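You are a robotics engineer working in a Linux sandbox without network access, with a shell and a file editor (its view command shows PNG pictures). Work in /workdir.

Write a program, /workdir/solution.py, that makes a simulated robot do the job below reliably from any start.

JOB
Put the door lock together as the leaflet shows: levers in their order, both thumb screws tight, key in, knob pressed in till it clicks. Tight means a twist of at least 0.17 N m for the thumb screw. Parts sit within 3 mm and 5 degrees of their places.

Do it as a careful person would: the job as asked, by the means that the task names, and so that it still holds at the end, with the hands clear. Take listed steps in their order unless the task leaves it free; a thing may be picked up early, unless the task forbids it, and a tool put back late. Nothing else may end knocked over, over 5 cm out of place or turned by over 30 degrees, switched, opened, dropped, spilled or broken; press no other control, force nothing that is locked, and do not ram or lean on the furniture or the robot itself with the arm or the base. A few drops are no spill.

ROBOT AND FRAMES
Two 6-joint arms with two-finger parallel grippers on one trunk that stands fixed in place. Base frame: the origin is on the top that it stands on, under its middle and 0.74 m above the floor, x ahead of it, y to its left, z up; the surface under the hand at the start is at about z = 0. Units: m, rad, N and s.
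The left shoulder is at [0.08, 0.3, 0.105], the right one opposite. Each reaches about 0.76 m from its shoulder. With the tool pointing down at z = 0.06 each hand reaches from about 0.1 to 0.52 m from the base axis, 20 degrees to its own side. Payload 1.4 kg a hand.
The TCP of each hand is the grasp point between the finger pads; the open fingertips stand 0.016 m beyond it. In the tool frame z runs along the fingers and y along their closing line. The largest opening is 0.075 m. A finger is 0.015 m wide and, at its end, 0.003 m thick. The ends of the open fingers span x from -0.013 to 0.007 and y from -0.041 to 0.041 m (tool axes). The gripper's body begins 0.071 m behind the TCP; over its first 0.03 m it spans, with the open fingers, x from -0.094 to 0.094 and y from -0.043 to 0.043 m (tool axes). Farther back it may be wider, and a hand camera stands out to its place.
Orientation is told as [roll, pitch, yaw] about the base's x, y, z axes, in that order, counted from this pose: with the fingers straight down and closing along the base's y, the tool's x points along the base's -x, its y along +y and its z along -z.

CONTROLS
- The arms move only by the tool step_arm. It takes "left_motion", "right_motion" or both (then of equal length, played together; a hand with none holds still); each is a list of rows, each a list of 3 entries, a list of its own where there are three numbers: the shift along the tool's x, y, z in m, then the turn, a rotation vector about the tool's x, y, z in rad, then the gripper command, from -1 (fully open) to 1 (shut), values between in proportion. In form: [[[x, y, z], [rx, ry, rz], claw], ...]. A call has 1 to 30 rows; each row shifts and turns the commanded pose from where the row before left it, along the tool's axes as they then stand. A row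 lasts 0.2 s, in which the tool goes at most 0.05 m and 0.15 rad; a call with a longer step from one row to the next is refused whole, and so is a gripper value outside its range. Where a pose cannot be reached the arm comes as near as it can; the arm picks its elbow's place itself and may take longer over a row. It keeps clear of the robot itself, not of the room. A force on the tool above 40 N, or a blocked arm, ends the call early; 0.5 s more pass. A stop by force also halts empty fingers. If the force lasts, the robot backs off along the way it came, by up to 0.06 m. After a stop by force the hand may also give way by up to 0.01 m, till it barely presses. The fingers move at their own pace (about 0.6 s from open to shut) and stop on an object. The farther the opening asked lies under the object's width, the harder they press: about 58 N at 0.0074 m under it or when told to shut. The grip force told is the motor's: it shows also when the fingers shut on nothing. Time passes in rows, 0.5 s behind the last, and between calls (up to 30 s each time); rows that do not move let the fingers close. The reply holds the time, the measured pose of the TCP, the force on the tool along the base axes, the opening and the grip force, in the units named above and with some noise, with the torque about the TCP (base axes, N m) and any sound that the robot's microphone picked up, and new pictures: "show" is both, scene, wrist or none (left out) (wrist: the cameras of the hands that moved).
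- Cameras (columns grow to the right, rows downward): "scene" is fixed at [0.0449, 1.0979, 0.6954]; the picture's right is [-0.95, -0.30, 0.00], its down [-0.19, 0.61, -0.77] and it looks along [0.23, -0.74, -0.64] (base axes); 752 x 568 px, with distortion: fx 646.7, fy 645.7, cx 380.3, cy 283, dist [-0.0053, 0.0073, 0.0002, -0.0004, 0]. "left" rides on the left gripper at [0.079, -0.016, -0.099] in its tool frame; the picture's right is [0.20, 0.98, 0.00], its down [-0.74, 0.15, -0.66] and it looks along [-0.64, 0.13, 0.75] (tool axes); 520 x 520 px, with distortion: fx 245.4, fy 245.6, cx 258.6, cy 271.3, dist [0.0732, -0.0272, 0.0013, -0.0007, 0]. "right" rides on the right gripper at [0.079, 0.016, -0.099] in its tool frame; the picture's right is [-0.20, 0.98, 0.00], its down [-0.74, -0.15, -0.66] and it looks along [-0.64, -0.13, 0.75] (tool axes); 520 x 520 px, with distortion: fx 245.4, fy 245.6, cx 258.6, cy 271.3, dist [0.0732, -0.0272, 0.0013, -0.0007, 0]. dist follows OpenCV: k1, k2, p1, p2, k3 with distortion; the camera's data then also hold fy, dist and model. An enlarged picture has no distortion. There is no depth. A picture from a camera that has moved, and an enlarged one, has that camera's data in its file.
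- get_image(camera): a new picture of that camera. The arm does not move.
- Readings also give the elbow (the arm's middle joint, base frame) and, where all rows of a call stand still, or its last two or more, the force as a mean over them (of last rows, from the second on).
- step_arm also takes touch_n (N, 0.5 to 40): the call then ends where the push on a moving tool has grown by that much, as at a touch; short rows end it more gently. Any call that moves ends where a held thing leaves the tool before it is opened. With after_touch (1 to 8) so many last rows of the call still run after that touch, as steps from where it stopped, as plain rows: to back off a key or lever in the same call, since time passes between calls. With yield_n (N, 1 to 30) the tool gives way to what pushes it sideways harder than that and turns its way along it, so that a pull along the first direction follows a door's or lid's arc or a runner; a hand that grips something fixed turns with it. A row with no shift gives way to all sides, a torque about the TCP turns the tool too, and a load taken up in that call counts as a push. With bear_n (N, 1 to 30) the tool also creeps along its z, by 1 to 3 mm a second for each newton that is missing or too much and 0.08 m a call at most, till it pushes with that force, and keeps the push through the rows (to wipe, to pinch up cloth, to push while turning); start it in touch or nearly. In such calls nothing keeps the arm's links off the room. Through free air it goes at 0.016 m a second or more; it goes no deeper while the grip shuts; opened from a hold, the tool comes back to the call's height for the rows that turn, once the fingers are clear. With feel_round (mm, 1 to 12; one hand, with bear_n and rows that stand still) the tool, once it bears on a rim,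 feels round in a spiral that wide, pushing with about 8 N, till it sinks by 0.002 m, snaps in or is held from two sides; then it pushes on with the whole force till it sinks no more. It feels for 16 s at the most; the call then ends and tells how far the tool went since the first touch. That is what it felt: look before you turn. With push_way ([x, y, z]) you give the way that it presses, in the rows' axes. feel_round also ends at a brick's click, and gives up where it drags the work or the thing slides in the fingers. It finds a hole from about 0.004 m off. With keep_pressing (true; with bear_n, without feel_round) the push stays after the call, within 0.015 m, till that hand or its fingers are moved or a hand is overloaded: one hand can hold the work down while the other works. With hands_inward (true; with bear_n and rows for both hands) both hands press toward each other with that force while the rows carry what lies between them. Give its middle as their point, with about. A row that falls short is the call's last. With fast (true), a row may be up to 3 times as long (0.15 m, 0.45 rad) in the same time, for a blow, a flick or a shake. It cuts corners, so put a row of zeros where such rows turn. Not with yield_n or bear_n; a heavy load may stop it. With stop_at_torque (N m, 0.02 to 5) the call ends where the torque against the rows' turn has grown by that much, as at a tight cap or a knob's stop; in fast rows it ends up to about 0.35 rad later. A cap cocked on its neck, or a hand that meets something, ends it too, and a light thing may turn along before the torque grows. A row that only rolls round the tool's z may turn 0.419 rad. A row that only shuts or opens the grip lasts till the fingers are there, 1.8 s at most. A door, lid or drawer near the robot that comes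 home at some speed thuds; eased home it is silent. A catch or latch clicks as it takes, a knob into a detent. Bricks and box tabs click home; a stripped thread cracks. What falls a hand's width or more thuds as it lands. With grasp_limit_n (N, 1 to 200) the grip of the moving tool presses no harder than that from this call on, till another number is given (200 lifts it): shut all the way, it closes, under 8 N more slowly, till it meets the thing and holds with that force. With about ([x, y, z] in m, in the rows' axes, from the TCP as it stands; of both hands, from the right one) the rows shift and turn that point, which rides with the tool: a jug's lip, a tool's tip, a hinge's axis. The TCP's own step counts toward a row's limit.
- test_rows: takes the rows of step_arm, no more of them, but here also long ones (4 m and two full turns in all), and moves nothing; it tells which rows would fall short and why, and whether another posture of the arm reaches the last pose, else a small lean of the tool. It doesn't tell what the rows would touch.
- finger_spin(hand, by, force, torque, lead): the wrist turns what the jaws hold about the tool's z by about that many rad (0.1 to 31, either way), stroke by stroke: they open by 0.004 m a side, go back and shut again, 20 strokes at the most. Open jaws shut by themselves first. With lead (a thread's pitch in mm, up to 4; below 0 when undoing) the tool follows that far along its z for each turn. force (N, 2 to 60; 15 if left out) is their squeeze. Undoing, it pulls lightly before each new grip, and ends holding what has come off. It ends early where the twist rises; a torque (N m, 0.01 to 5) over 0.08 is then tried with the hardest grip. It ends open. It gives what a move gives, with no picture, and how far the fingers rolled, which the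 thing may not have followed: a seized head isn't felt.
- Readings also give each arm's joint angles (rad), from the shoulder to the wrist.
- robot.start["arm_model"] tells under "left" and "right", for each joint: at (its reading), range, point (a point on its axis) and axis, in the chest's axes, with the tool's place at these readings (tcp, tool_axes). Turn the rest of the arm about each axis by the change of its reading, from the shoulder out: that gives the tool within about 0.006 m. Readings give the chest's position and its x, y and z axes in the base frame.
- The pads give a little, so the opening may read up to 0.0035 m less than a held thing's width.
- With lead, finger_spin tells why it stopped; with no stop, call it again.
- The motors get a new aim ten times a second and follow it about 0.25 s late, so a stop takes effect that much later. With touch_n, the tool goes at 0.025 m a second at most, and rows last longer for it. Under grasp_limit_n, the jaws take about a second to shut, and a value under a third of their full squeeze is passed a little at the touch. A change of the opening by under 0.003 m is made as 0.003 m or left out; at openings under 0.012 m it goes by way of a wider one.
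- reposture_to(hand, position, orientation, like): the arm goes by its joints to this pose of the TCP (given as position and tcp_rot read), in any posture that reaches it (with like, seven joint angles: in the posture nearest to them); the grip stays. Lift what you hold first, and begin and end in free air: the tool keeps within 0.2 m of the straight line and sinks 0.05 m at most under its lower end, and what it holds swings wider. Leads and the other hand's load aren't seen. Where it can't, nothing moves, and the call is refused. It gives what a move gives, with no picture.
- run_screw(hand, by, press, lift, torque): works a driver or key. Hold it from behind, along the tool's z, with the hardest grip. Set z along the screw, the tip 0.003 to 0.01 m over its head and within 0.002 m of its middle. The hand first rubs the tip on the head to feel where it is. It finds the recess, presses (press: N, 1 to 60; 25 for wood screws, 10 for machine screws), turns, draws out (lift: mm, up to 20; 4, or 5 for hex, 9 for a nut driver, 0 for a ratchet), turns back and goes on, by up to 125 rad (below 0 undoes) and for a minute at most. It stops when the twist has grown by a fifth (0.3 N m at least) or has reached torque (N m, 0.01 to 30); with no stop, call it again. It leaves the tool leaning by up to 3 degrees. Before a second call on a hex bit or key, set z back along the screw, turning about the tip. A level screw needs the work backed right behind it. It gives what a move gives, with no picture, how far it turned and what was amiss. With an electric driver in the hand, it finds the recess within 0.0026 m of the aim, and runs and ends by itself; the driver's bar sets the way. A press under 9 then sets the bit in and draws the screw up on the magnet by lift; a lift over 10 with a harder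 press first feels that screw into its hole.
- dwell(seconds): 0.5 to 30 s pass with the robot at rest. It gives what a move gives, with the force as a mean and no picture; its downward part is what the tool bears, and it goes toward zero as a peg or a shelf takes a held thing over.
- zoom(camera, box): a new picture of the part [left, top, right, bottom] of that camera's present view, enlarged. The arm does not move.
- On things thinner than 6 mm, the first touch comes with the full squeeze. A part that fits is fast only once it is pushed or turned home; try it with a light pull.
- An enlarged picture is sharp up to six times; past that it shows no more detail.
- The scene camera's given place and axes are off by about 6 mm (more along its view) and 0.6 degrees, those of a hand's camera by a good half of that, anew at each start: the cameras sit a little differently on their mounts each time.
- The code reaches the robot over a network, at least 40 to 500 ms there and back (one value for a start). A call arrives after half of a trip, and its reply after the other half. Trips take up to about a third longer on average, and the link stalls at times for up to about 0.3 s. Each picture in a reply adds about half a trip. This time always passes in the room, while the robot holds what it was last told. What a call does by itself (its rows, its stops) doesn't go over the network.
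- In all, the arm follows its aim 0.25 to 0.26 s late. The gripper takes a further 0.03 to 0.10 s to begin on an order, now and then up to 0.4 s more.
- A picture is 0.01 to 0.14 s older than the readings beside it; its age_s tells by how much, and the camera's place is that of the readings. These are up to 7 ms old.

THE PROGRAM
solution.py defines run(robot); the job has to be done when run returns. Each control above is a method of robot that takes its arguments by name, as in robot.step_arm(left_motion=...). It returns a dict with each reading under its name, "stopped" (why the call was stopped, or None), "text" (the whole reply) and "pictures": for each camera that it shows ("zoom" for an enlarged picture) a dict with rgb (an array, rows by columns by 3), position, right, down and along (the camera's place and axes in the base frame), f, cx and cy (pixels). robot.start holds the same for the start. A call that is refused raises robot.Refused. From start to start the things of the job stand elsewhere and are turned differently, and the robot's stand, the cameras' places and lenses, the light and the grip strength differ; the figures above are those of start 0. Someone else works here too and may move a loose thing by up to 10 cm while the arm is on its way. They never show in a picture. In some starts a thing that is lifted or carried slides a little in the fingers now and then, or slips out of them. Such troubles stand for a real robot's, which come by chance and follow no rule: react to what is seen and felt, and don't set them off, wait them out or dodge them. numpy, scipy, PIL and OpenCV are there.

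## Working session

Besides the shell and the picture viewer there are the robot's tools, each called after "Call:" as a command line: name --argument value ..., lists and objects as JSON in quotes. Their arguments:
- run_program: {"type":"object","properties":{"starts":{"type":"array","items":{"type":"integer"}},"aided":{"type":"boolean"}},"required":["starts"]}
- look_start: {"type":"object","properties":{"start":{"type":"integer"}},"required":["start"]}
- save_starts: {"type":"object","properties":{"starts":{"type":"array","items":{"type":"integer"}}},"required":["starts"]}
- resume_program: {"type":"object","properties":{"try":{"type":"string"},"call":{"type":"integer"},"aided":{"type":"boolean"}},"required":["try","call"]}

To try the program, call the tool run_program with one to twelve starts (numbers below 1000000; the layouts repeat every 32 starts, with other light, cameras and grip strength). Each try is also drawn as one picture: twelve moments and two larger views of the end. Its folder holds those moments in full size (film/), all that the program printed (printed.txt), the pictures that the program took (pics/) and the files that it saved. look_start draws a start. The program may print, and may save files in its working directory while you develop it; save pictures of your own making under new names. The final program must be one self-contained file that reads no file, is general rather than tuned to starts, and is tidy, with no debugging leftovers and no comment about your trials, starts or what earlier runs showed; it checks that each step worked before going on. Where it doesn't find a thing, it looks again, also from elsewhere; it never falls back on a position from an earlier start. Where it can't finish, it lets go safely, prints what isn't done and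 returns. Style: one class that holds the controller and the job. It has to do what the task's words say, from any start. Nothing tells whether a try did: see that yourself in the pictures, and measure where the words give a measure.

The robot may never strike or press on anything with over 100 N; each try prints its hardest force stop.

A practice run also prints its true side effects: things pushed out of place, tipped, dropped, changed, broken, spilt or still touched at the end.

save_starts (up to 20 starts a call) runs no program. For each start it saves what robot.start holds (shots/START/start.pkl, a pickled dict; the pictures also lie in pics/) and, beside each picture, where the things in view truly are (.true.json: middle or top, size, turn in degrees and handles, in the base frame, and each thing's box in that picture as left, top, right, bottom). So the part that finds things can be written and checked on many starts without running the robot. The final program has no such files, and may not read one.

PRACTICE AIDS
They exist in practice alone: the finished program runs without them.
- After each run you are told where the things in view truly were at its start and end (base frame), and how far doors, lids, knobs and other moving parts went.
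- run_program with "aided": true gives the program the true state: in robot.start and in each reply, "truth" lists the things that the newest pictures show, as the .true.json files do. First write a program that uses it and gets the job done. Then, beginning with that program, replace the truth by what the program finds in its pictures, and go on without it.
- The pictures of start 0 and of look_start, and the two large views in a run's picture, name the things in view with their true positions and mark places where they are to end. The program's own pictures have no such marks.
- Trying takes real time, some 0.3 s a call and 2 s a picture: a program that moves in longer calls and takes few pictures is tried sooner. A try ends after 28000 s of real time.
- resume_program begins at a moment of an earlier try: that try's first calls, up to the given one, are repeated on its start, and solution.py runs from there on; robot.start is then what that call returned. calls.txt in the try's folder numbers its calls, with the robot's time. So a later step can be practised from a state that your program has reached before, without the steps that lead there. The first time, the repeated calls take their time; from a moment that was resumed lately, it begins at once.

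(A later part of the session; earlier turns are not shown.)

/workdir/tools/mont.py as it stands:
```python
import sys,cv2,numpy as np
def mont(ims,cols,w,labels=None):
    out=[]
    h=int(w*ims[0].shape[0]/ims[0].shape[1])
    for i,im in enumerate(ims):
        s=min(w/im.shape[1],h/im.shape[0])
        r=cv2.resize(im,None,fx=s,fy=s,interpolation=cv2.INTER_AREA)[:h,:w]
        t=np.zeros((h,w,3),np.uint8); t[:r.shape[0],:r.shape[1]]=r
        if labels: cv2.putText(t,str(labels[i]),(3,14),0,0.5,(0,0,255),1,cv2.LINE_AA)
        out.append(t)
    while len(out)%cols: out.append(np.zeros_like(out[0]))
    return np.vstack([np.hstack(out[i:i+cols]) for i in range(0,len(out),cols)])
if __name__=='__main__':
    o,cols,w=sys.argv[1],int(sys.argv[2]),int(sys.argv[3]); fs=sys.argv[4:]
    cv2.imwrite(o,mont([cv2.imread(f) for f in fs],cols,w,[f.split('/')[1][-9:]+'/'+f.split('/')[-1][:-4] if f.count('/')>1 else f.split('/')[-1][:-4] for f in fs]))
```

```bash
cd /workdir; cat src/p2_parts.py; cat tools/pm.py tools/pics.py; cat dev/harness.py dev/exp.py
```

```text
# ---------------------------------------------------------------- the lock, its board and the hand

PILLARS = ((-58, -2), (52, 2))
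SPINDLE, KEYHOLE = (-20, 26), (-5, -41)
TABLE = -12 * MM
TIP = 16 * MM
LEAFLET = pose((-0.08, 0.18, -0.009), turn(-29 * DEG * X))  # about where its near lower corner stands


def tipped(roll, pitch):
    return turn(Y * pitch * DEG) @ turn(X * roll * DEG)


def case_solids():
    solids = [prism(rect(-75.75, 75.75, -51.8, 51.8), 0, 27), prism(rect(-72, 72, -48.1, 48.1), 7, 27, cut=True),
              prism(rect(72, 75.75, 14.2, 37.8), 7, 27, cut=True), prism(rect(72, 75.75, -34.7, -9.3), 7, 27, cut=True),
              lathe([(8.2, 4), (8.2, 7)], SPINDLE, cut=True), lathe([(4, 4), (4, 7)], KEYHOLE, cut=True),
              lathe([(7, 7), (7, 10.2), (2.95, 10.2), (2.95, 24.6), (1.9, 26.6)], (-55, -22)),
              *post(18, -22, 2.95, 2.95, 7, 25.2, 26.5, 1.3)]
    for at in PILLARS:
        solids += [lathe([(5.9, 7), (5.9, 26.15)], at), lathe([(2.9, 10), (2.9, 26.15)], at, cut=True)]
    for y in (18.4, 33.6):
        solids += [prism(rect(21, 29, y - 2.95, y + 2.95), 7, 16.6), prism(rect(-72, -60.2, y - 1.5, y + 1.5), 7, 14.5)]
    return solids


def latch_solids():
    return [prism(rect(-67.5, -5.2, -20.8, 20.8), 0, 11.9), prism(rect(-63.3, -10.5, -17.25, 17.25), 0, 11.9, cut=True),
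            prism(rect(-5.2, 33.4, -3.8, 3.8), 0, 11.9),
            prism([(33.4, -10.7), (55.2, -10.7), (67.2, 8), (67.2, 10.7), (33.4, 10.7)], 0, 18.8)]


def follower_solids():
    return [lathe([(7.5, 0), (7.5, 3), (8.95, 3), (8.95, 22.8), (7.45, 22.8), (7.45, 26.8), (6.6, 28)]),
            prism(rect(-4.33, 4.33, -4.33, 4.33), 0, 28, cut=True),
            prism(rect(-16.9, -12.5, -13.9, 13.9), 3.1, 14.9), prism(rect(-12.5, -5, -4.05, 4.05), 3.1, 14.9)]


def spring_solids():
    return [lathe([(5.5, -11.7), (5.5, 11.7)])]  # the full turns; the wire's ends stand out by 1.3 more


def dead_bolt_solids():
    return [prism(rect(-62.5, 25.1, -11.9, 11.9), 0, 3.85), prism(rect(25.1, 62.3, -11.9, 11.9), 0, 18.9),
            prism(rect(-13.2, -2.6, -3.77, 3.77), 0, 3.85, cut=True)]


def lever_solids(belly, notch):
    def corner(x, y, start):
        return [(x + 4.9 * np.cos(a), y + 4.9 * np.sin(a)) for a in (start + np.linspace(0, 90, 5)) * DEG]

    ring = (corner(-45.1, -6.1, 180) + [(-10.4, -11), (-0.3, belly), (17.8, belly), (26, -11)]
            + corner(45.1, -6.1, 270) + corner(45.1, 6.1, 0) + corner(-45.1, 6.1, 90))
    return [prism(ring, 0, 4.35), lathe([(3.65, 0), (3.65, 4.35)], (-41, 0), cut=True),
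            prism(rect(24.4, 39.4, -4.15, 4.15), 0, 4.35, cut=True),
            prism(rect(39, 45, notch - 2.07, notch + 2.07), 0, 4.35, cut=True)]


def cover_solids():
    x, y = KEYHOLE
    return [prism(rect(-75.8, 75.8, -51.8, 51.8), 0, 3), lathe([(14.8, 3), (14.8, 15)], SPINDLE),
            lathe([(8.9, 0), (8.9, 15)], SPINDLE, cut=True), lathe([(3.9, 0), (3.9, 3)], KEYHOLE, cut=True),
            prism(rect(-18.5, x, y - 2.35, y + 2.35), 0, 3, cut=True),
            *(lathe([(3.5, 0), (3.5, 3)], at, cut=True) for at in PILLARS)]


def screw_solids():
    return [lathe([(2.5, 0), (2.5, 11.2), (11.35, 11.2), (11.35, 23.4), (9.9, 25)])]


def key_solids():
    a = np.linspace(0, 2 * np.pi, 300)
    return [lathe([(3, 0), (3, 51)]), prism(rect(-12.5, -2, -1.7, 1.7), 4, 20),
            wire(np.c_[10.65 * np.sin(a), 0 * a, 62 - 10.65 * np.cos(a)], 2.4)]


def knob_solids():
    ball = [(23 * np.cos(a), 67 + 17.7 * np.sin(a)) for a in np.linspace(-65, 85, 16) * DEG]
    return [prism(rect(-2.8, 2.8, -2.8, 2.8), 0, 2, top=rect(-4, 4, -4, 4)), prism(rect(-4, 4, -4, 4), 2, 36),
            lathe([(12, 36), (12, 38), (8.4, 41), (8.4, 50.9)] + ball)]


def board_shapes():
    """The board, the battens round the case and the rests for the parts."""
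    blocks = [(-400, 400, -165, 165, -12, 0), (-50, 50, 53, 63, 0, 6), (-50, 50, -63, -53, 0, 6), (77, 87, -20, 20, 0, 6),
              (-87, -77, -20, 20, 0, 6), (-262, -232, 11, 19, 0, 3), (168, 178, 60, 130, 0, 12), (246, 256, 60, 130, 0, 12)]
    blocks += [(x - 5, x + 5, y - 8, y + 8, 0, 9) for x in (159, 202) for y in (-20, -75, -130)]
    rests = [[prism(rect(-184, -140, -3, 33), 0, 4), lathe([(8.2, 0), (8.2, 4)], (-162, 15), cut=True)],
             [prism(rect(-362, -334, 1, 29), 0, 40), prism(rect(-352.8, -343.2, 10.2, 19.8), 0, 40, cut=True)],
             [prism(rect(-105, -15, -137, -113), 0, 14),
              *(lathe([(3.2, 0), (3.2, 14)], (x, -125), cut=True) for x in (-91, -29))],
             [prism(rect(36, 76, -137, -113), 0, 28), lathe([(4, 0), (4, 28)], (56, -125), cut=True),
              prism(rect(42, 56, -127.4, -122.6), 0, 28, cut=True)]]
    return [block(*size) for size in blocks] + [build(solids, pitch=2, cell=0.8) for solids in rests]


FINGER = np.array([(16, -5.7, 5.7, 0, 2.9), (-11, -29.2, 6.3, 0.76, 7.3), (-40, -54.3, 6.6, 2.5, 19),
                   (-54, -80, 7, 3, 26), (-71, -95, 7, 3, 30)])  # z, then x from .. to, then y from .. to


def finger_shape(side):
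    rings = [rect(x0, x1, side * y0, side * y1) for _, x0, x1, y0, y1 in FINGER]
    shape = build([prism(rings[i + 1], FINGER[i + 1, 0], FINGER[i, 0], top=rings[i]) for i in range(4)], cell=0.8)
    plain = shape.edge[:, 2] > -36 * MM
    shape.edge, shape.way = shape.edge[plain], shape.way[plain]
    return shape


@lru_cache
def hand_points(opening):
    """Points (m) on the fingers, the gripper's body and the camera in the tool's frame, with the room each needs."""
    points = []
    for z in (16, 14, 11.5, 9, 6, 3, 0, -4, -8, -13, -19, -26, -34, -43, -54, -64):
        x0, x1, y0, y1 = (np.interp(-z, -FINGER[:, 0], column) for column in FINGER.T[1:])
        for x in np.linspace(x0, x1, 5 if z > -10 else 7):
            points += [(x, side * (opening / MM / 2 + y), z, (16 - z) / 14) for y in (y0, y1) for side in (-1, 1)]
    points += [(x, y, z, 8) for x in np.linspace(-93, 7, 8) for y in np.linspace(-43, 43, 7) for z in (-72, -98)]
    points += [(x, -16, -99, 20) for x in (30, 55, 79)] + [(-82, 0, -110, 20), (-44, 0, -125, 38)]
    return np.array(points) * MM


def pinch(point, across, width, depth, cost=0.0, turns=(0,)):
    """Grips across a point from all round, the fingertips so far past it: the tool's pose, the width and a cost."""
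    start = pose(np.array(point) * MM, np.c_[np.cross(across, -Z), across, -Z])
    grips = [spun(a * DEG * Z) @ start @ spun(flip * Z) @ spun(lean * DEG * Y) @ pose((depth * MM - TIP) * Z)
             for a in turns for flip in (0, np.pi) for lean in np.arange(0, 360, 9)]
    return [(grip, width * MM, cost) for grip in grips]


def stays(shape, rest):
    """Whether a shape stays as it is when it is put down this way up."""
    points = shape.tree.data @ rest.T
    low = points[:, 2].min()
    return norm(np.ptp(points[points[:, 2] < low + MM], axis=0)) > (rest @ shape.middle)[2] - low


def make_part(solids, seat, sill, rests, grips, fold=1, hue=None, level=False, clear=0.3, proud=0, lead=0):
    """A part of the lock.

    seat: its place; sill: how far above that it enters its closest fit; proud: how far it stands out when merely set in;
    lead: how far it is kept ahead of its place above the sill, and drawn back below it; rests: how it can lie (roll, pitch);
    fold: its symmetry; level: its edges do not tell its height and tilt; clear: the merit from which a sight of it counts.
    """
    shape = build(solids)
    grips = [(grip, width, cost) for grip, width, cost in grips
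             if distance(shape, carry(grip, hand_points(round(width + 3 * MM, 3))[:, :3]), MM).min() > 0.6 * MM]
    grips, widths, costs = (np.array(each) for each in zip(*grips))
    count, rests = min(fold, 48), [tipped(*rest) for rest in rests]
    return NS(shape=shape, seat=pose(np.array(seat) * MM), sill=sill * MM, proud=proud * MM, lead=lead * MM * X,
              rests=rests, steady=[rest for rest in rests if stays(shape, rest)], homes=[],
              grips=grips, widths=widths, costs=costs, fold=fold, turns=spun(np.outer(np.arange(count) * 2 * np.pi / count, Z)),
              hue=hue, sway=np.array([1, 1, 1e-4, 0.005, 0.005, 1]) ** level, clear=clear, sure=1.2 * clear)


def lock_parts():
    """The parts in the order of the leaflet."""
    flat, sides, half = [(0, 0), (180, 0)], [(90, 0), (-90, 0)], np.arange(0, 180, 10)

    grips = [grip for x in (10, 14, 18, 22) for depth in (3, 0)
             for grip in pinch((x, 0, 6), Y, 7.6, depth, abs(x - 14) / 20 + (3 - depth) / 3)]
    grips += pinch((43, 0, 9), Y, 21.4, 3, 1.5) + pinch((-14, 0, 6), Y, 41.6, 2, 1.5)
    parts = {'latch bolt': make_part(latch_solids(), (24.7, 26, 7), 20, [(0, 0), (180, -4)], grips, hue=38)}

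    grips = pinch((0, 0, 16), Y, 17.9, 4, 0, half) + pinch((0, 0, 20), Y, 17.9, 3.5, 0.5, half)
    grips += pinch((-4, 0, 10), X, 25.9, 3, 0.8)
    parts['follower'] = make_part(follower_solids(), (*SPINDLE, 4), 3, flat + [(0, -90), (90, 15), (-90, 15)], grips, hue=22)

    grips = [grip for z in (0, 6) for depth in (3.5, 1.8) for grip in pinch((0, 0, z), Y, 11, depth, z / 2 + (3.5 - depth) / 2)]
    grips += [(pose(axes=tipped(0, -90) @ turn(Z * 90 * DEG)) @ g, w, c) for g, w, c in pinch(0 * Z, Y, 26, 3, 3)[:1]]
    spring = parts['spring'] = make_part(spring_solids(), (-57.5, 26, 12.5), 20, [(0, 90)], grips, np.inf,
                                         level=True, clear=0.19, proud=2, lead=2.5)
    spring.seat[:3, :3] = tipped(0, 90)
    spring.turns = np.vstack([spring.turns, spun(np.pi * Y) @ spring.turns])

    grips = [grip for x in (32, 36) for depth in (3.5, 0) for grip in pinch((x, 0, 9.5), Y, 23.8, depth, (3.5 - depth) / 5)]
    grips += pinch((43.7, 0, 11.5), X, 37.2, 3, 1) + pinch((17, 0, 2), Y, 23.8, 1.2, 2) + pinch((46, 0, 9.5), Y, 23.8, 3.5, 1)
    parts['dead bolt'] = make_part(dead_bolt_solids(), (26.7, -22, 7), 20, [(0, 0), (180, -9)] + sides, grips)

    grips = pinch((-18, 0, 2.2), Y, 22, 3.7) + pinch((-18, 0, 2.2), Y, 22, 1.4, 1)
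    levers = ('brass', -9.5, -2.08, 10.9, 38), ('copper', -8, 0, 15.3, 23), ('blue', -6.5, 2.08, 19.6, 214)
    for name, belly, notch, z, hue in levers:
        parts[name + ' lever'] = make_part(lever_solids(belly, notch), (-14, -22, z), 26 - z, flat, grips, hue=hue, proud=1)

    grips = [(pose(np.r_[SPINDLE, 0] * MM) @ g, w, c) for a in range(-45, 46, 15)
             for g, w, c in pinch((0, 0, 9), turn(Z * (37.6 + a) * DEG) @ Y, 29.6, 4, (a / 40) ** 2)]
    parts['cover'] = make_part(cover_solids(), (0, 0, 27), 3, [(0, 0)], grips)

    grips = pinch((0, 0, 18), Y, 22.7, 4)
    for name, at in zip(('first screw', 'second screw'), PILLARS):
        parts[name] = make_part(screw_solids(), (*at, 18.8), 9, flat + [(0, 90), (0, 70), (0, 52)], grips, np.inf,
                                hue=38, clear=0.27, proud=4.7)

    grips = pinch((0, 0, 62), Y, 4.8, 8) + pinch((0, 0, 62), X, 26.1, 1.5, 1)
    key = parts['key'] = make_part(key_solids(), (KEYHOLE[0] - 0.5, KEYHOLE[1], 4), 26, sides, grips, clear=0.25)
    key.homes = [pose((0.056, -0.125, 0), tipped(roll, pitch)) for roll in (-2, 2) for pitch in (-4, 2)]  # in its rest

    grips = [grip for grip in pinch((0, 0, 67), Y, 46, 9, 0, half[:9])
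             if unit(grip[0][:3, :3] @ (79, -16, -106))[2] < 0.87]  # the camera sees the spindle past the ball
    grips += pinch((0, 0, 22), Y, 9, 4, 4)
    parts['knob'] = make_part(knob_solids(), (*SPINDLE, 6), 26, [(0, 73), (0, 88), (0, 0)], grips, 4, proud=4)
    return parts


"""pm.py RUN cols width t1 t2 ...: montage of the zoom pictures nearest after these times (or #N picture numbers)"""
import sys,glob,os,subprocess
R='/workdir/runs/'+sys.argv[1]
Z=[float(c[1]) for c in (l.split() for l in open(R+'/calls.txt')) if c[3]=='zoom']
P=sorted(glob.glob(R+'/pics/*zoom.png'),key=lambda f:int(os.path.basename(f).split('_')[0]))
F=[]
for a in sys.argv[4:]:
    if a[0]=='n': F.append(next(f for f in P if int(os.path.basename(f).split('_')[0])>=int(a[1:])))
    else: F.append(next(f for t,f in zip(Z,P) if t>=float(a)))
subprocess.run(['python','/workdir/tools/mont.py','/workdir/view/m.jpg',sys.argv[2],sys.argv[3]]+F)
"""pics.py RUN t0 t1: list pictures (with the call's time) in a span of the robot's time"""
import sys,glob,json,os,re
R='/workdir/runs/'+sys.argv[1]; t0,t1=map(float,sys.argv[2:4])
calls=[l.split() for l in open(R+'/calls.txt')]
Z=[(int(c[0]),float(c[1])) for c in calls if c[3]=='zoom']
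P=sorted(glob.glob(R+'/pics/*zoom.json'),key=lambda f:int(os.path.basename(f).split('_')[0]))
if len(Z)!=len(P): print('counts',len(Z),len(P))
for (n,t),f in zip(Z,P):
    if t0<=t<=t1:
        d=json.load(open(f)); p,a=d['position'],d['along']; k=-(p[2]-.02)/a[2]
        print(os.path.basename(f).split('_')[0],'c%d t%.0f cam %.0f %.0f %.0f f%.0f'%(n,t,*[v*1e3 for v in p],d['f']),end=' | ')
"""logging, overlays and checkpoints round the real class"""
import os,pickle,traceback,time,json,functools
import lock as L
from lock import *
from d import draw,pp,NAMES
np.set_printoptions(precision=1,suppress=True,linewidth=250)
class Rob:
    def __init__(s,robot,log): s.r=robot; s.start=robot.start; s.n=0; s.log=log; s.Refused=robot.Refused; s.truth={}; s.t=0; s.spent={}
    def __getattr__(s,name):
        f=getattr(s.r,name)
        def call(**k):
            s.n+=1; t0=time.time(); r=f(**k); s.last=r; s.spent[name]=s.spent.get(name,0)+time.time()-t0
            for t in r.get('truth',[]): s.truth[t['name'],tuple(t['centre'])]=t
            if 'time' in r: s.t=r['time']
            if name not in('zoom','test_rows','get_image'):
                extra=[l for l in r['text'].split('\n') if not l.startswith(('left_','right_','time','chest','left joints allow'))]
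                kk={a:b for a,b in k.items() if a!='left_motion'}
                line='   [%d] %s %s %s z%.1f F%s T%.2f gap%.1f g%.0f %s %s'%(s.n,name[:4],len(k.get('left_motion',[])),kk or '',r['left_position'][2]*1e3,np.array(r['left_ft_force']),r['left_wrist_torque'][2],r['left_finger_gap']*1e3,r['left_grasp_force'],'STOP '+r['stopped'] if r['stopped'] else '',' '.join(extra)[:300])
                s.log(line)
            return r
        return call
class Dev(Locksmith):
    def log(s,*a):
        with open('log.txt','a') as f: print(*a,file=f)
    def ov(s,view,items,tag,others=None):
        os.makedirs('ov',exist_ok=True)
        cv2.imwrite('ov/%04d_%s.jpg'%(s.robot.n,tag.replace(' ','_')),draw(view,items,s.hand_in(view) if others is None else others,scale=2,gamma=.7,rad=14),[1,85])
    def keep(s,tag):
        d={k:v for k,v in vars(s).items() if k not in('robot','parts','fingers','case','body','things','fixed','reply','held','v')}
        d['things']={n:p for n,(_,p) in s.things.items()}; d['n']=s.robot.n; d['board']=s.fixed[1][1]; d['start']={k:v for k,v in s.robot.start.items()}
        d['held']=s.held and {k:v for k,v in vars(s.held).items() if k!='shape'}
        pickle.dump(d,open('ck_%s.pkl'%tag.replace(' ','_'),'wb')); s.log('== checkpoint',tag,'call',s.robot.n,'t %.0f'%s.robot.t,'real %.0f'%(time.time()-s.t0),{k[:4]:round(v) for k,v in s.robot.spent.items()})
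    @classmethod
    def make(c,robot,ck=None):
        s=c.__new__(c); R=Rob(robot,s.log)
        if ck:
            d=pickle.load(open(ck,'rb')); now=robot.start; R.start=d.pop('start'); R.n=d.pop('n')
        s.__init__(R)
        if ck:
            vars(s).update(d); s.things={n:(s.parts[n].shape,p) for n,p in d['things'].items()}
            s.blind=0
            if isinstance(s.bounds,dict): s.foot=s.bounds['shoulder'][1]; s.floor=TABLE; s.bounds=[v for k,v in s.bounds.items() if k!='unseen']
            s.held=d['held'] and NS(shape=s.parts[d['held']['name']].shape,**d['held'])
            s.fixed=[(s.case,np.eye(4))]+[(b,d.get('board',np.eye(4))) for b in board_shapes()]
            if 'left_joint angles' in now: s.read(now)
        s.t0=time.time(); return s
    def look(s,*a):
        s.v=super().look(*a); return s.v
    def examine(s,spot):
        b=set(s.things); t=time.time(); super().examine(spot); s.log('examine',spot[:2]*1e3,'->',[(n,pp(s.things[n][1]).round()) for n in set(s.things)-b],'%.0fs'%(time.time()-t))
    def identify(s,views,spot):
        os.makedirs('id',exist_ok=True); s.idn=getattr(s,'idn',0)+1
        pickle.dump(dict(views=[(v.rgb,v.f,v.centre,v.pose) for v in views],spot=spot,things={n:p for n,(_,p) in s.things.items()},merits=s.merits,seated=s.seated,gap=s.gap,flaws=s.flaws,stand=s.stand,board=s.fixed[1][1],truth=s.robot.truth),open('id/%04d_%d.pkl'%(s.robot.n,s.idn),'wb'))
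        F=super().identify(views,spot); seen=[]
        for f in F:
            if f.name not in [a for a,_ in seen]: seen.append((f.name,round(float(f.merit),2)))
        s.log('  id',s.robot.n,seen[:3])
        for k,v in enumerate(views): s.ov(v,[(s.parts[F[0].name].shape,F[0].pose)] if F else [],'id%d_%d'%(s.idn,k))
        return F
    def plan(s,name,k=0):
        t=time.time(); P=super().plan(name,k)
        if P is None: s.log('PLAN',name,'NONE',pp(s.things[name][1])); s.keep('noplan '+name); return P
        G=s.parts[name].grips[P.index]; g=P.goal@G
        s.log('PLAN',name,k,'final' if P.final else 'STAGE','at',P.tool[:3,3]*1e3,'tip',carry(G,TIP*Z)*1e3,'w %.1f+%.0f'%(s.parts[name].widths[P.index]*1e3,P.slack*1e3),'lean %.0f/%.0f'%tuple(np.degrees(np.arccos(-np.array([P.tool[2,2],g[2,2]]).clip(-1,1)))),'goal',pp(P.goal).round(),'%.0fs'%(time.time()-t)); return P
    def fit_part(s,name): super().fit_part(name); s.keep(name)
    def fasten(s,name): super().fasten(name); s.keep('tight '+name)
    def find_leaflet(s): super().find_leaflet(); s.log('LEAFLET',pp(s.bounds[-1][1]),s.bounds[-1][1] is not LEAFLET); s.ov(s.v,[s.bounds[-1]],'leaflet')
    def find_lock(s): super().find_lock(); s.keep('lock')
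    def find_parts(s,near=None):
        s.log('FIND',s.missing() if s.things else 'all'); super().find_parts(near); s.log('FOUND; missing',s.missing()); s.keep('found' if near is None else 'refound')
    def travel(s,q):
        r=super().travel(q)
        if not r: s.log('TRAVEL failed')
        return r
    def resight(s,view,name,expected,prior,others):
        f=super().resight(view,name,expected,prior,others); sh=s.parts[name].shape; d=twist_to(expected,f.pose,carry(expected,sh.middle))
        who=traceback.extract_stack()[-2].name
        s.log('  %s %d %s score %.2f n %d'%(who,s.robot.n,name,f.score,f.count),d[:3]*1e3,np.degrees(d[3:]))
        if who!='see_grip' or prior[0][0]>1: s.ov(view,[(sh,f.pose)],who,others)
        return f
    def watch(s):
        l=s.local; p=super().watch(); h=s.held; P=s.parts[h.name]; g=getattr(s,'goal',P.seat); d=twist_to(g,p,carry(g,P.shape.middle*(1,1,h.name=='spring')))
        s.log('  WATCH %d off'%s.robot.n,d[:3]*1e3,np.degrees(d[3:]),'L',twist_to(l,s.local,p[:3,3])[:3]*1e3,s.true(h.name) if h.name=='knob' else '')
        s.ov(s.v,[(h.shape,p)]+s.lock(),'watch'); return p
    def insert(s,goal):
        s.goal=goal; r=super().insert(goal); s.log('INSERT ->',r); return r
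    def locate(s,name,views,G):
        p=super().locate(name,views,G); P=s.parts[name]
        if p is None: s.log('  locate none'); s.ov(views[-1],[(P.shape,G[0])],'locate'); return p
        d=twist_to(G[0],p,carry(G[0],P.shape.middle)); s.log('  locate',s.robot.n,len(views),d[:3]*1e3,np.degrees(d[3:])); s.ov(views[-1],[(P.shape,p)]+s.lock(),'locate'); return p
    def sits(s,name,*a):
        r=super().sits(name,*a); s.log('SITS',name,r,s.true(name)); return r
    def true(s,name):
        return [(t['centre'],t.get('yaw'),t.get('tilt')) for t in s.robot.last.get('truth',[]) if NAMES.get(t['name'],'').split()[-1:]==name.split()[-1:] and ('lever' not in name or NAMES[t['name']]==name)]
    def let_go(s,*a):
        s.log('LET GO',s.held and s.held.name,s.holding()); super().let_go(*a)
    def straighten(s,plan):
        r=super().straighten(plan); s.log('STRAIGHTEN ->',r); return r
    def take(s,plan):
        r=super().take(plan); s.log('TAKE ->',r,'gap %.1f'%(s.gap*1e3)); return r
    def dip(s,a,f=False): q=s.q[1]; r=super().dip(a,f); s.log('  dip %.0f -> %.0f'%((a-q)*1e3,(s.q[1]-q)*1e3),'' if r else 'HELD','lag %.0f'%((s.command-s.q-s.bias)[1]*1e3)); return r
    def shake(s,aim,joints=1,*a):
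        q=s.q; super().shake(aim,joints,*a); s.log('  shake',np.round((aim-q)*1e3*joints),'miss',np.round((s.q-np.where(joints,aim,q))*1e3))
    def anchor(s,view,*a):
        p=view.pose; r=super().anchor(view,*a); s.log('  anchor',s.robot.n,r,twist_to(p,view.pose,ground(view,(260,260)))[:3]*1e3); return r
    def tighten(s,n): r=super().tighten(n); s.log('TIGHTEN',n,r); return r
    def press(s,n): r=super().press(n); s.log('PRESS',n,r); return r
    def overlook(s,p):
        v=super().overlook(p); s.log('  overlook',s.robot.n,v is not None)
        pass
        return v
    def snap(s,p,tag,slope=28,n=2,reach=.24,r=.1):
        V=[]
        for k in range(n):
            v=s.view_of(np.array(p)*MM,reach,.16,slope,V); s.anchor(v); v=s.look(np.array(p)*MM,r); V.append(v)
        pickle.dump([altered(v) for v in V],open('snap_%s.pkl'%tag,'wb'))
from harness import *
def run(robot):
    cfg=json.load(open('/workdir/dev/cfg.json')); s=Dev.make(robot,cfg.get('ck'))
    try:
        if 'parts' not in cfg: s.work()
        else:
            if not cfg.get('ck'): s.find_lock(); s.find_leaflet(); s.find_parts()
            for name in cfg['parts']:
                if name in s.parts: s.fit_part(name)
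                else: exec(name)
    except Exception: print(traceback.format_exc()[-500:]); s.log(traceback.format_exc())
    print(len(s.seated),s.robot.n,round(time.time()-s.t0))
```

```bash
cd /workdir; python tools/pm.py 041_start144 4 320 n1035 n1050 n1056 n1075 n1100 n1200 n1220 n1260 n1300 n1320 n1329 n1333; python tools/pics.py 041_start144 2000 2700 | head -100
```

```text
973 c915 t2003 cam 268 336 181 f414 | 976 c918 t2008 cam 268 336 181 f418 | 978 c920 t2010 cam 266 336 181 f418 | 982 c924 t2016 cam 264 337 181 f421 | 986 c928 t2021 cam 264 338 181 f421 | 989 c931 t2025 cam 267 336 181 f414 | 992 c934 t2030 cam 267 336 181 f418 | 995 c937 t2034 cam 265 337 182 f421 | 999 c941 t2040 cam 263 337 184 f422 | 1001 c943 t2043 cam 263 338 184 f425 | 1003 c945 t2046 cam 263 337 184 f425 | 1005 c947 t2049 cam 264 337 183 f425 | 1007 c949 t2053 cam 264 337 184 f425 | 1009 c951 t2056 cam 264 337 183 f424 | 1012 c953 t2059 cam 264 337 183 f425 | 1013 c954 t2059 cam 264 337 183 f425 | 1017 c958 t2064 cam 267 336 181 f417 | 1020 c961 t2068 cam 268 335 181 f416 | 1023 c964 t2073 cam 268 336 181 f418 | 1029 c970 t2082 cam 270 334 212 f466 | 1031 c972 t2088 cam 186 195 207 f404 | 1033 c974 t2094 cam 294 164 174 f317 | 1035 c976 t2103 cam 270 329 226 f302 | 1036 c977 t2104 cam 270 329 226 f789 | 1039 c980 t2110 cam 272 320 197 f694 | 1050 c991 t2131 cam 267 338 208 f460 | 1052 c993 t2136 cam 185 193 206 f405 | 1054 c995 t2142 cam 296 163 176 f322 | 1056 c997 t2146 cam 308 153 214 f279 | 1057 c998 t2147 cam 308 153 214 f753 | 1060 c1001 t2153 cam 309 150 180 f676 | 1071 c1011 t2172 cam 312 164 220 f329 | 1072 c1012 t2173 cam 312 164 220 f754 | 1075 c1015 t2180 cam 289 174 208 f421 | 1076 c1016 t2180 cam 289 174 208 f422 | 1079 c1019 t2185 cam 290 174 203 f413 | 1081 c1021 t2188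 cam 290 174 204 f416 | 1083 c1023 t2192 cam 290 175 204 f416 | 1085 c1025 t2195 cam 288 174 203 f414 | 1087 c1027 t2198 cam 287 173 204 f418 | 1089 c1029 t2201 cam 285 172 204 f421 | 1091 c1031 t2205 cam 286 173 204 f419 | 1093 c1033 t2208 cam 285 172 204 f426 | 1094 c1034 t2208 cam 285 172 204 f422 | 1099 c1039 t2214 cam 293 172 199 f412 | 1103 c1043 t2220 cam 294 172 198 f411 | 1106 c1046 t2225 cam 295 173 197 f409 | 1109 c1049 t2228 cam 289 172 199 f412 | 1112 c1052 t2233 cam 290 172 203 f416 | 1114 c1054 t2236 cam 290 172 202 f417 | 1116 c1056 t2239 cam 289 172 202 f416 | 1118 c1058 t2242 cam 290 172 202 f417 | 1119 c1059 t2243 cam 290 172 202 f416 | 1123 c1063 t2247 cam 294 172 198 f408 | 1126 c1066 t2252 cam 294 172 197 f408 | 1129 c1069 t2258 cam 296 173 196 f401 | 1132 c1072 t2261 cam 291 173 198 f407 | 1134 c1074 t2264 cam 298 175 198 f401 | 1137 c1077 t2269 cam 294 174 202 f409 | 1138 c1078 t2270 cam 294 174 202 f409 | 1142 c1082 t2274 cam 298 174 197 f402 | 1145 c1085 t2279 cam 294 174 195 f401 | 1150 c1089 t2285 cam 298 174 194 f395 | 1152 c1091 t2288 cam 293 175 196 f402 | 1154 c1093 t2291 cam 290 173 196 f405 | 1157 c1096 t2296 cam 290 173 199 f409 | 1159 c1098 t2299 cam 290 173 199 f410 | 1161 c1100 t2302 cam 291 174 198 f411 | 1163 c1102 t2305 cam 290 174 198 f408 | 1165 c1104 t2309 cam 290 174 198 f408 | 1167 c1106 t2312 cam 290 174 198 f410 | 1169 c1108 t2315 cam 290 174 198 f408 | 1171 c1110 t2318 cam 290 173 199 f410 | 1175 c1114 t2322 cam 294 173 195 f404 | 1178 c1117 t2327 cam 295 173 194 f401 | 1181 c1120 t2332 cam 297 174 192 f401 | 1183 c1122 t2335 cam 293 174 194 f402 | 1186 c1125 t2340 cam 292 173 198 f410 | 1188 c1127 t2343 cam 292 173 198 f408 | 1190 c1129 t2346 cam 293 174 198 f406 | 1192 c1131 t2349 cam 292 174 197 f405 | 1194 c1133 t2352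 cam 291 173 197 f407 | 1196 c1135 t2355 cam 292 173 197 f408 | 1198 c1137 t2358 cam 299 175 197 f397 | 1200 c1139 t2362 cam 300 177 196 f394 | 1201 c1140 t2362 cam 300 177 196 f394 | 1205 c1144 t2366 cam 303 176 191 f388 | 1209 c1148 t2372 cam 306 177 190 f386 | 1212 c1151 t2377 cam 307 178 188 f382 | 1216 c1155 t2383 cam 302 168 204 f307 | 1217 c1156 t2384 cam 302 168 204 f705 | 1220 c1159 t2392 cam 274 164 187 f400 | 1221 c1160 t2392 cam 274 164 187 f397 | 1223 c1162 t2396 cam 279 165 188 f398 | 1226 c1165 t2400 cam 279 166 183 f389 | 1229 c1167 t2404 cam 276 165 183 f395 | 1231 c1169 t2407 cam 274 164 182 f395 | 1233 c1171 t2410 cam 274 164 183 f396 | 1234 c1172 t2411 cam 274 164 183 f395 | 1237 c1175 t2414 cam 276 163 175 f387 | 1242 c1180 t2421 cam 280 163 172 f379 | 1245 c1183 t2425 cam 283 162 172 f382 | 1249 c1187 t2431 cam 287 162 169 f375 | 1251 c1189 t2434 cam 279 162 173 f382 | 1253 c1191 t2437 cam 277 162 172 f380 | 1256 c1194 t2442 cam 276 163 176 f386 | 1258 c1196 t2445 cam 276 162 176 f387 | 1260 c1198 t2448 cam 276 162 175 f386 | 1261 c1199 t2449 cam 276 162 175 f386 | 1265 c1203 t2453 cam 280 162 170 f380 | 1269 c1207 t2459 cam 284 162 169 f375 | 1273 c1211 t2465 cam 288 162 165 f370 | 1277 c1215 t2471 cam 290 162 164 f363 | 1279 c1217 t2474 cam 282 163 166 f367 | 1282 c1220 t2478 cam 280 162 173 f382 | 1284 c1222 t2481 cam 278 161 174 f389 | 1286 c1224 t2484 cam 278 161 172 f385 | 1288 c1226 t2487 cam 280 162 172 f384 | 1290 c1228 t2490 cam 279 161 172 f385 | 1292 c1230 t2494 cam 278 161 171 f381 | 1294 c1232 t2497 cam 278 161 171 f381 | 1296 c1234 t2500 cam 278 161 172 f382 | 1297 c1235 t2500 cam 278 161 172 f382 | 1301 c1239 t2504 cam 282 161 168 f376 | 1305 c1243 t2510 cam 285 160 165 f374 | 1309 c1247 t2516 cam 290 160 162 f368 | 1313 c1251 t2522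 cam 292 160 158 f361 | 1317 c1255 t2528 cam 294 159 153 f358 | 1322 c1259 t2533 cam 293 158 148 f352 | 1327 c1264 t2540 cam 294 157 182 f397 | 1329 c1266 t2546 cam 169 255 210 f402 | 1331 c1268 t2552 cam 286 380 198 f399 | 1333 c1270 t2558 cam 225 245 243 f309 | 1334 c1271 t2559 cam 225 245 243 f814 | 1337 c1274 t2564 cam 218 235 211 f716 | 1346 c1283 t2584 cam 300 262 266 f307 | 1348 c1285 t2588 cam 213 304 229 f386 | 1349 c1286 t2589 cam 213 304 229 f918 | 1351 c1288 t2592 cam 235 167 205 f311 | 1352 c1289 t2593 cam 235 167 205 f745 | 1354 c1291 t2597 cam 140 199 187 f310 | 1355 c1292 t2598 cam 140 199 187 f717 | 1358 c1295 t2603 cam 230 340 229 f351 | 1359 c1296 t2604 cam 230 340 229 f882 | 1361 c1298 t2608 cam 166 329 258 f308 | 1363 c1300 t2612 cam 229 190 266 f310 | 1365 c1302 t2617 cam 121 244 233 f381 | 1366 c1303 t2618 cam 121 245 232 f901 | 1368 c1305 t2625 cam 175 368 184 f304 | 1369 c1306 t2626 cam 175 368 184 f740 | 1373 c1310 t2630 cam 136 208 186 f306 | 1374 c1311 t2631 cam 136 208 186 f745 | 1377 c1314 t2637 cam 161 251 189 f312 | 1378 c1315 t2638 cam 161 251 188 f552 | 1381 c1318 t2642 cam 64 197 204 f310 | 1382 c1319 t2643 cam 64 197 204 f615 | 1385 c1322 t2649 cam 180 271 222 f385 | 1386 c1323 t2650 cam 181 271 222 f724 | 1388 c1325 t2654 cam 217 380 224 f387 | 1389 c1326 t2654 cam 217 380 224 f708 | 1391 c1328 t2662 cam 202 120 318 f380 | 1394 c1330 t2666 cam 370 82 316 f381 | 1396 c1332 t2669 cam 401 182 318 f384 | 1398 c1334 t2675 cam 132 241 258 f306 | 1400 c1336 t2681 cam 193 461 263 f301 | 1402 c1338 t2685 cam 351 460 317 f379 | 1404 c1340 t2689 cam 359 627 322 f387 | 1406 c1342 t2693 cam 232 596 320 f383 | 1408 c1344 t2697 cam 446 570 236 f386 | 1409 c1345 t2698 cam 446 570 236 f563 | 
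```

View /workdir/view/m.jpg

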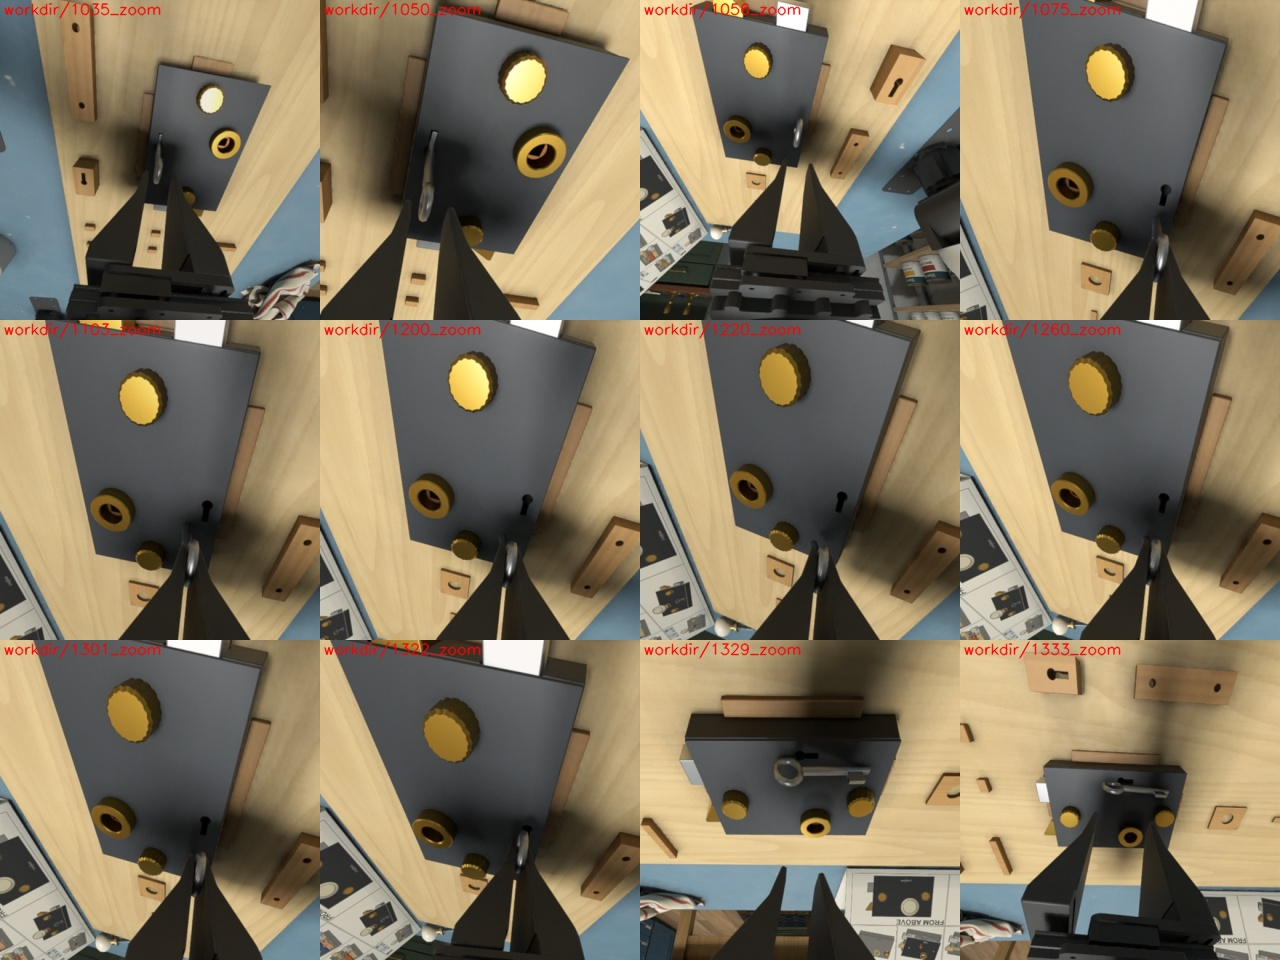

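```bash
cd /workdir; python tools/pics.py 041_start144 1850 2003; echo; python tools/pm.py 041_start144 4 320 n940 n973 n1001 n1013 n1020 n1023 n1029 n1031 n1033 n1036 n1039 n1057; cat tools/meas.py; sed -n '960,1016p' runs/041_start144/calls.txt | cut -c1-150
```

```text
891 c834 t1883 cam 186 288 214 f291 | 892 c835 t1884 cam 186 288 214 f762 | 896 c839 t1892 cam 185 289 185 f687 | 905 c848 t1909 cam 267 339 221 f370 | 906 c849 t1911 cam 267 339 221 f762 | 909 c852 t1917 cam 249 343 203 f476 | 910 c853 t1917 cam 249 343 203 f472 | 912 c855 t1920 cam 251 343 202 f471 | 914 c857 t1924 cam 250 342 202 f472 | 916 c859 t1927 cam 250 343 202 f471 | 919 c862 t1931 cam 253 342 199 f464 | 920 c863 t1932 cam 253 342 199 f461 | 922 c865 t1934 cam 256 341 194 f452 | 926 c869 t1940 cam 259 339 189 f440 | 929 c872 t1945 cam 262 338 184 f429 | 934 c877 t1952 cam 265 337 180 f420 | 939 c881 t1957 cam 267 335 180 f417 | 943 c885 t1964 cam 269 335 181 f418 | 945 c887 t1966 cam 267 336 181 f418 | 950 c892 t1972 cam 265 337 181 f418 | 955 c897 t1979 cam 264 337 181 f418 | 958 c900 t1983 cam 268 336 181 f416 | 961 c903 t1988 cam 268 336 181 f417 | 964 c906 t1991 cam 266 337 182 f419 | 970 c912 t1999 cam 265 338 182 f420 | 973 c915 t2003 cam 268 336 181 f414 | 
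"""meas.py RUN caseX part[,part] picnumbers...: fit the case, then parts near their seats, in recorded pictures"""
import sys,json,glob,os; sys.path.insert(0,'/workdir/dev')
from lock import *
from d import draw
np.set_printoptions(precision=1,suppress=True,linewidth=250)
R='/workdir/runs/'+sys.argv[1]; cx=float(sys.argv[2]); names=sys.argv[3].split(',')
parts=lock_parts(); case=build(case_solids(),pitch=1.8)
P=sorted(glob.glob(R+'/pics/*zoom.png'),key=lambda f:int(os.path.basename(f).split('_')[0]))
def load(n):
    f=next(f for f in P if int(os.path.basename(f).split('_')[0])>=n); d=json.load(open(f[:-3]+'json')); d['rgb']=cv2.imread(f)[...,::-1].copy()
    return os.path.basename(f).split('_')[0],make_view(d)
C=pose((cx,.25,.012),turn(-90*DEG*Z)); ims=[]; corr=np.eye(4)
for n in sys.argv[4:]:
    n,v=load(int(n)); v.pose=inv(C)@v.pose
    marks=joined([(case,np.eye(4))]+([(parts['cover'].shape,parts['cover'].seat)] if 'key' in names or 'knob' in names else []),case.middle,.2)
    f=max((track(v,marks,e,14,3,[]) for e in (np.eye(4),corr,pose(.012*Z),pose(-.012*Z))),key=lambda f:f.score); f=refine(v,marks,f.pose,spread(20,5),[],(2,1,.7)); corr=f.pose
    v.pose=inv(f.pose)@v.pose; out=[]; items=list(marks.members)
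    for name in names:
        p=parts[name]; g=track(v,p.shape,p.seat,(4,2,1),(1,1,3),list(marks.members)); d=twist_to(p.seat,g.pose,carry(p.seat,p.shape.middle)); items.append((p.shape,g.pose))
        out.append(f'{name} {g.score:.2f} {d[:3]*1e3} {np.degrees(d[3:])}')
    print(n,'case %.2f'%f.score,'; '.join(out)); ims.append(cv2.resize(draw(v,items,[],scale=2,gamma=.7,rad=14),(500,500)))
while len(ims)%3: ims.append(ims[0]*0)
cv2.imwrite('/workdir/view/m.jpg',np.vstack([np.hstack(ims[i:i+3]) for i in range(0,len(ims),3)]))
960 2067.9 s step_arm
961 2068.3 s zoom
962 2071.7 s step_arm
963 2072.9 s step_arm
964 2073.2 s zoom
965 2074.9 s step_arm
966 2076.6 s step_arm
967 2078.0 s step_arm
968 2080.2 s step_arm
969 2081.6 s step_arm
970 2081.9 s zoom
971 2087.1 s step_arm
972 2087.5 s zoom
973 2093.8 s step_arm
974 2094.1 s zoom
975 2102.3 s step_arm
976 2102.6 s zoom
977 2103.6 s zoom
978 2106.6 s step_arm
979 2109.2 s step_arm
980 2109.5 s zoom
981 2111.1 s step_arm
982 2113.7 s step_arm
983 2115.1 s step_arm
984 2116.7 s step_arm
985 2121.3 s step_arm
986 2123.9 s step_arm
987 2125.3 s step_arm
988 2126.7 s step_arm
989 2128.2 s step_arm
990 2130.4 s step_arm
991 2130.7 s zoom
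992 2135.6 s step_arm
993 2135.9 s zoom
994 2142.1 s step_arm
995 2142.3 s zoom
996 2145.7 s step_arm
997 2146.0 s zoom
998 2147.1 s zoom
999 2150.1 s step_arm
1000 2152.7 s step_arm
1001 2153.0 s zoom
1002 2154.7 s step_arm
1003 2157.3 s step_arm
1004 2158.7 s step_arm
1005 2160.3 s step_arm
1006 2163.4 s step_arm
1007 2164.6 s step_arm
1008 2167.2 s step_arm
1009 2169.8 s step_arm
1010 2171.2 s step_arm
1011 2171.5 s zoom
1012 2173.1 s zoom
1013 2176.9 s step_arm
1014 2179.5 s step_arm
1015 2179.8 s zoom
1016 2180.5 s zoom
```

View /workdir/view/m.jpg

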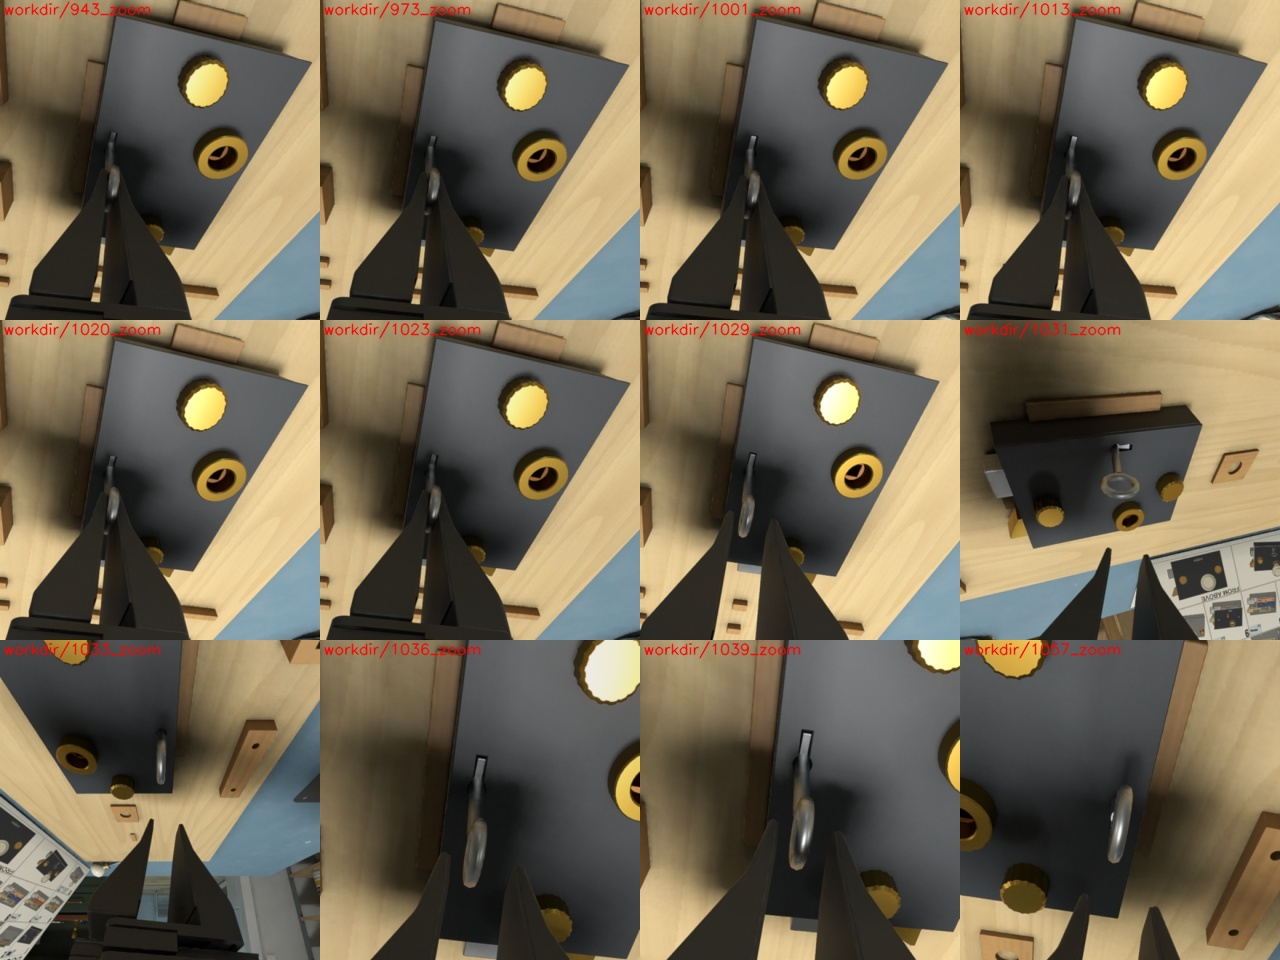

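```bash
cd /workdir; python tools/mk.py exp >/dev/null; cp dev/final_v1.py solution.py; python tools/meas.py 041_start144 0.33 key 1029 1031 1033 1050 1052 1054; cat tools/mk.py; ls runs/ | tail -30
```

```text
1029 case 0.52 key 0.57 [9.3 0.  0.5] [ 0.9  1.2 -2.9]
1031 case 0.58 key 0.36 [ 8.5  3.6 -0.1] [ 1.  -0.5 -0.6]
1033 case 0.60 key 0.50 [5.8 0.  0.8] [-0.6  0.2 -0.5]
1050 case 0.50 key 0.52 [8.4 0.4 0.6] [4.4 0.  3.1]
1052 case 0.57 key 0.40 [14.9  3.  -0.7] [ 3.2  0.6 -3. ]
1054 case 0.61 key 0.50 [7.5 1.  0.4] [0.1 0.1 0.2]
import glob,sys
src=''.join(open(f).read() for f in sorted(glob.glob('/workdir/src/p*.py')))
open('/workdir/dev/lock.py','w').write(src)
if len(sys.argv)>1:
    open('/workdir/solution.py','w').write(src if sys.argv[1]=='final' else "import sys; sys.path.insert(0,'/workdir/dev')\nfrom %s import run\n"%sys.argv[1])
030_start7
031_start7
032_start10
032_start4
033_start10
033_start13
034_start17
034_start20
035_start81
035_start94
036_start65
036_start69
037_start96
037_start98
038_start106
038_start109
039_start102
039_start104
039_start107
039_start99
040_start135
040_start137
040_start140
040_start142
041_start143
041_start144
041_start146
041_start147
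041_start149
041_start150
```

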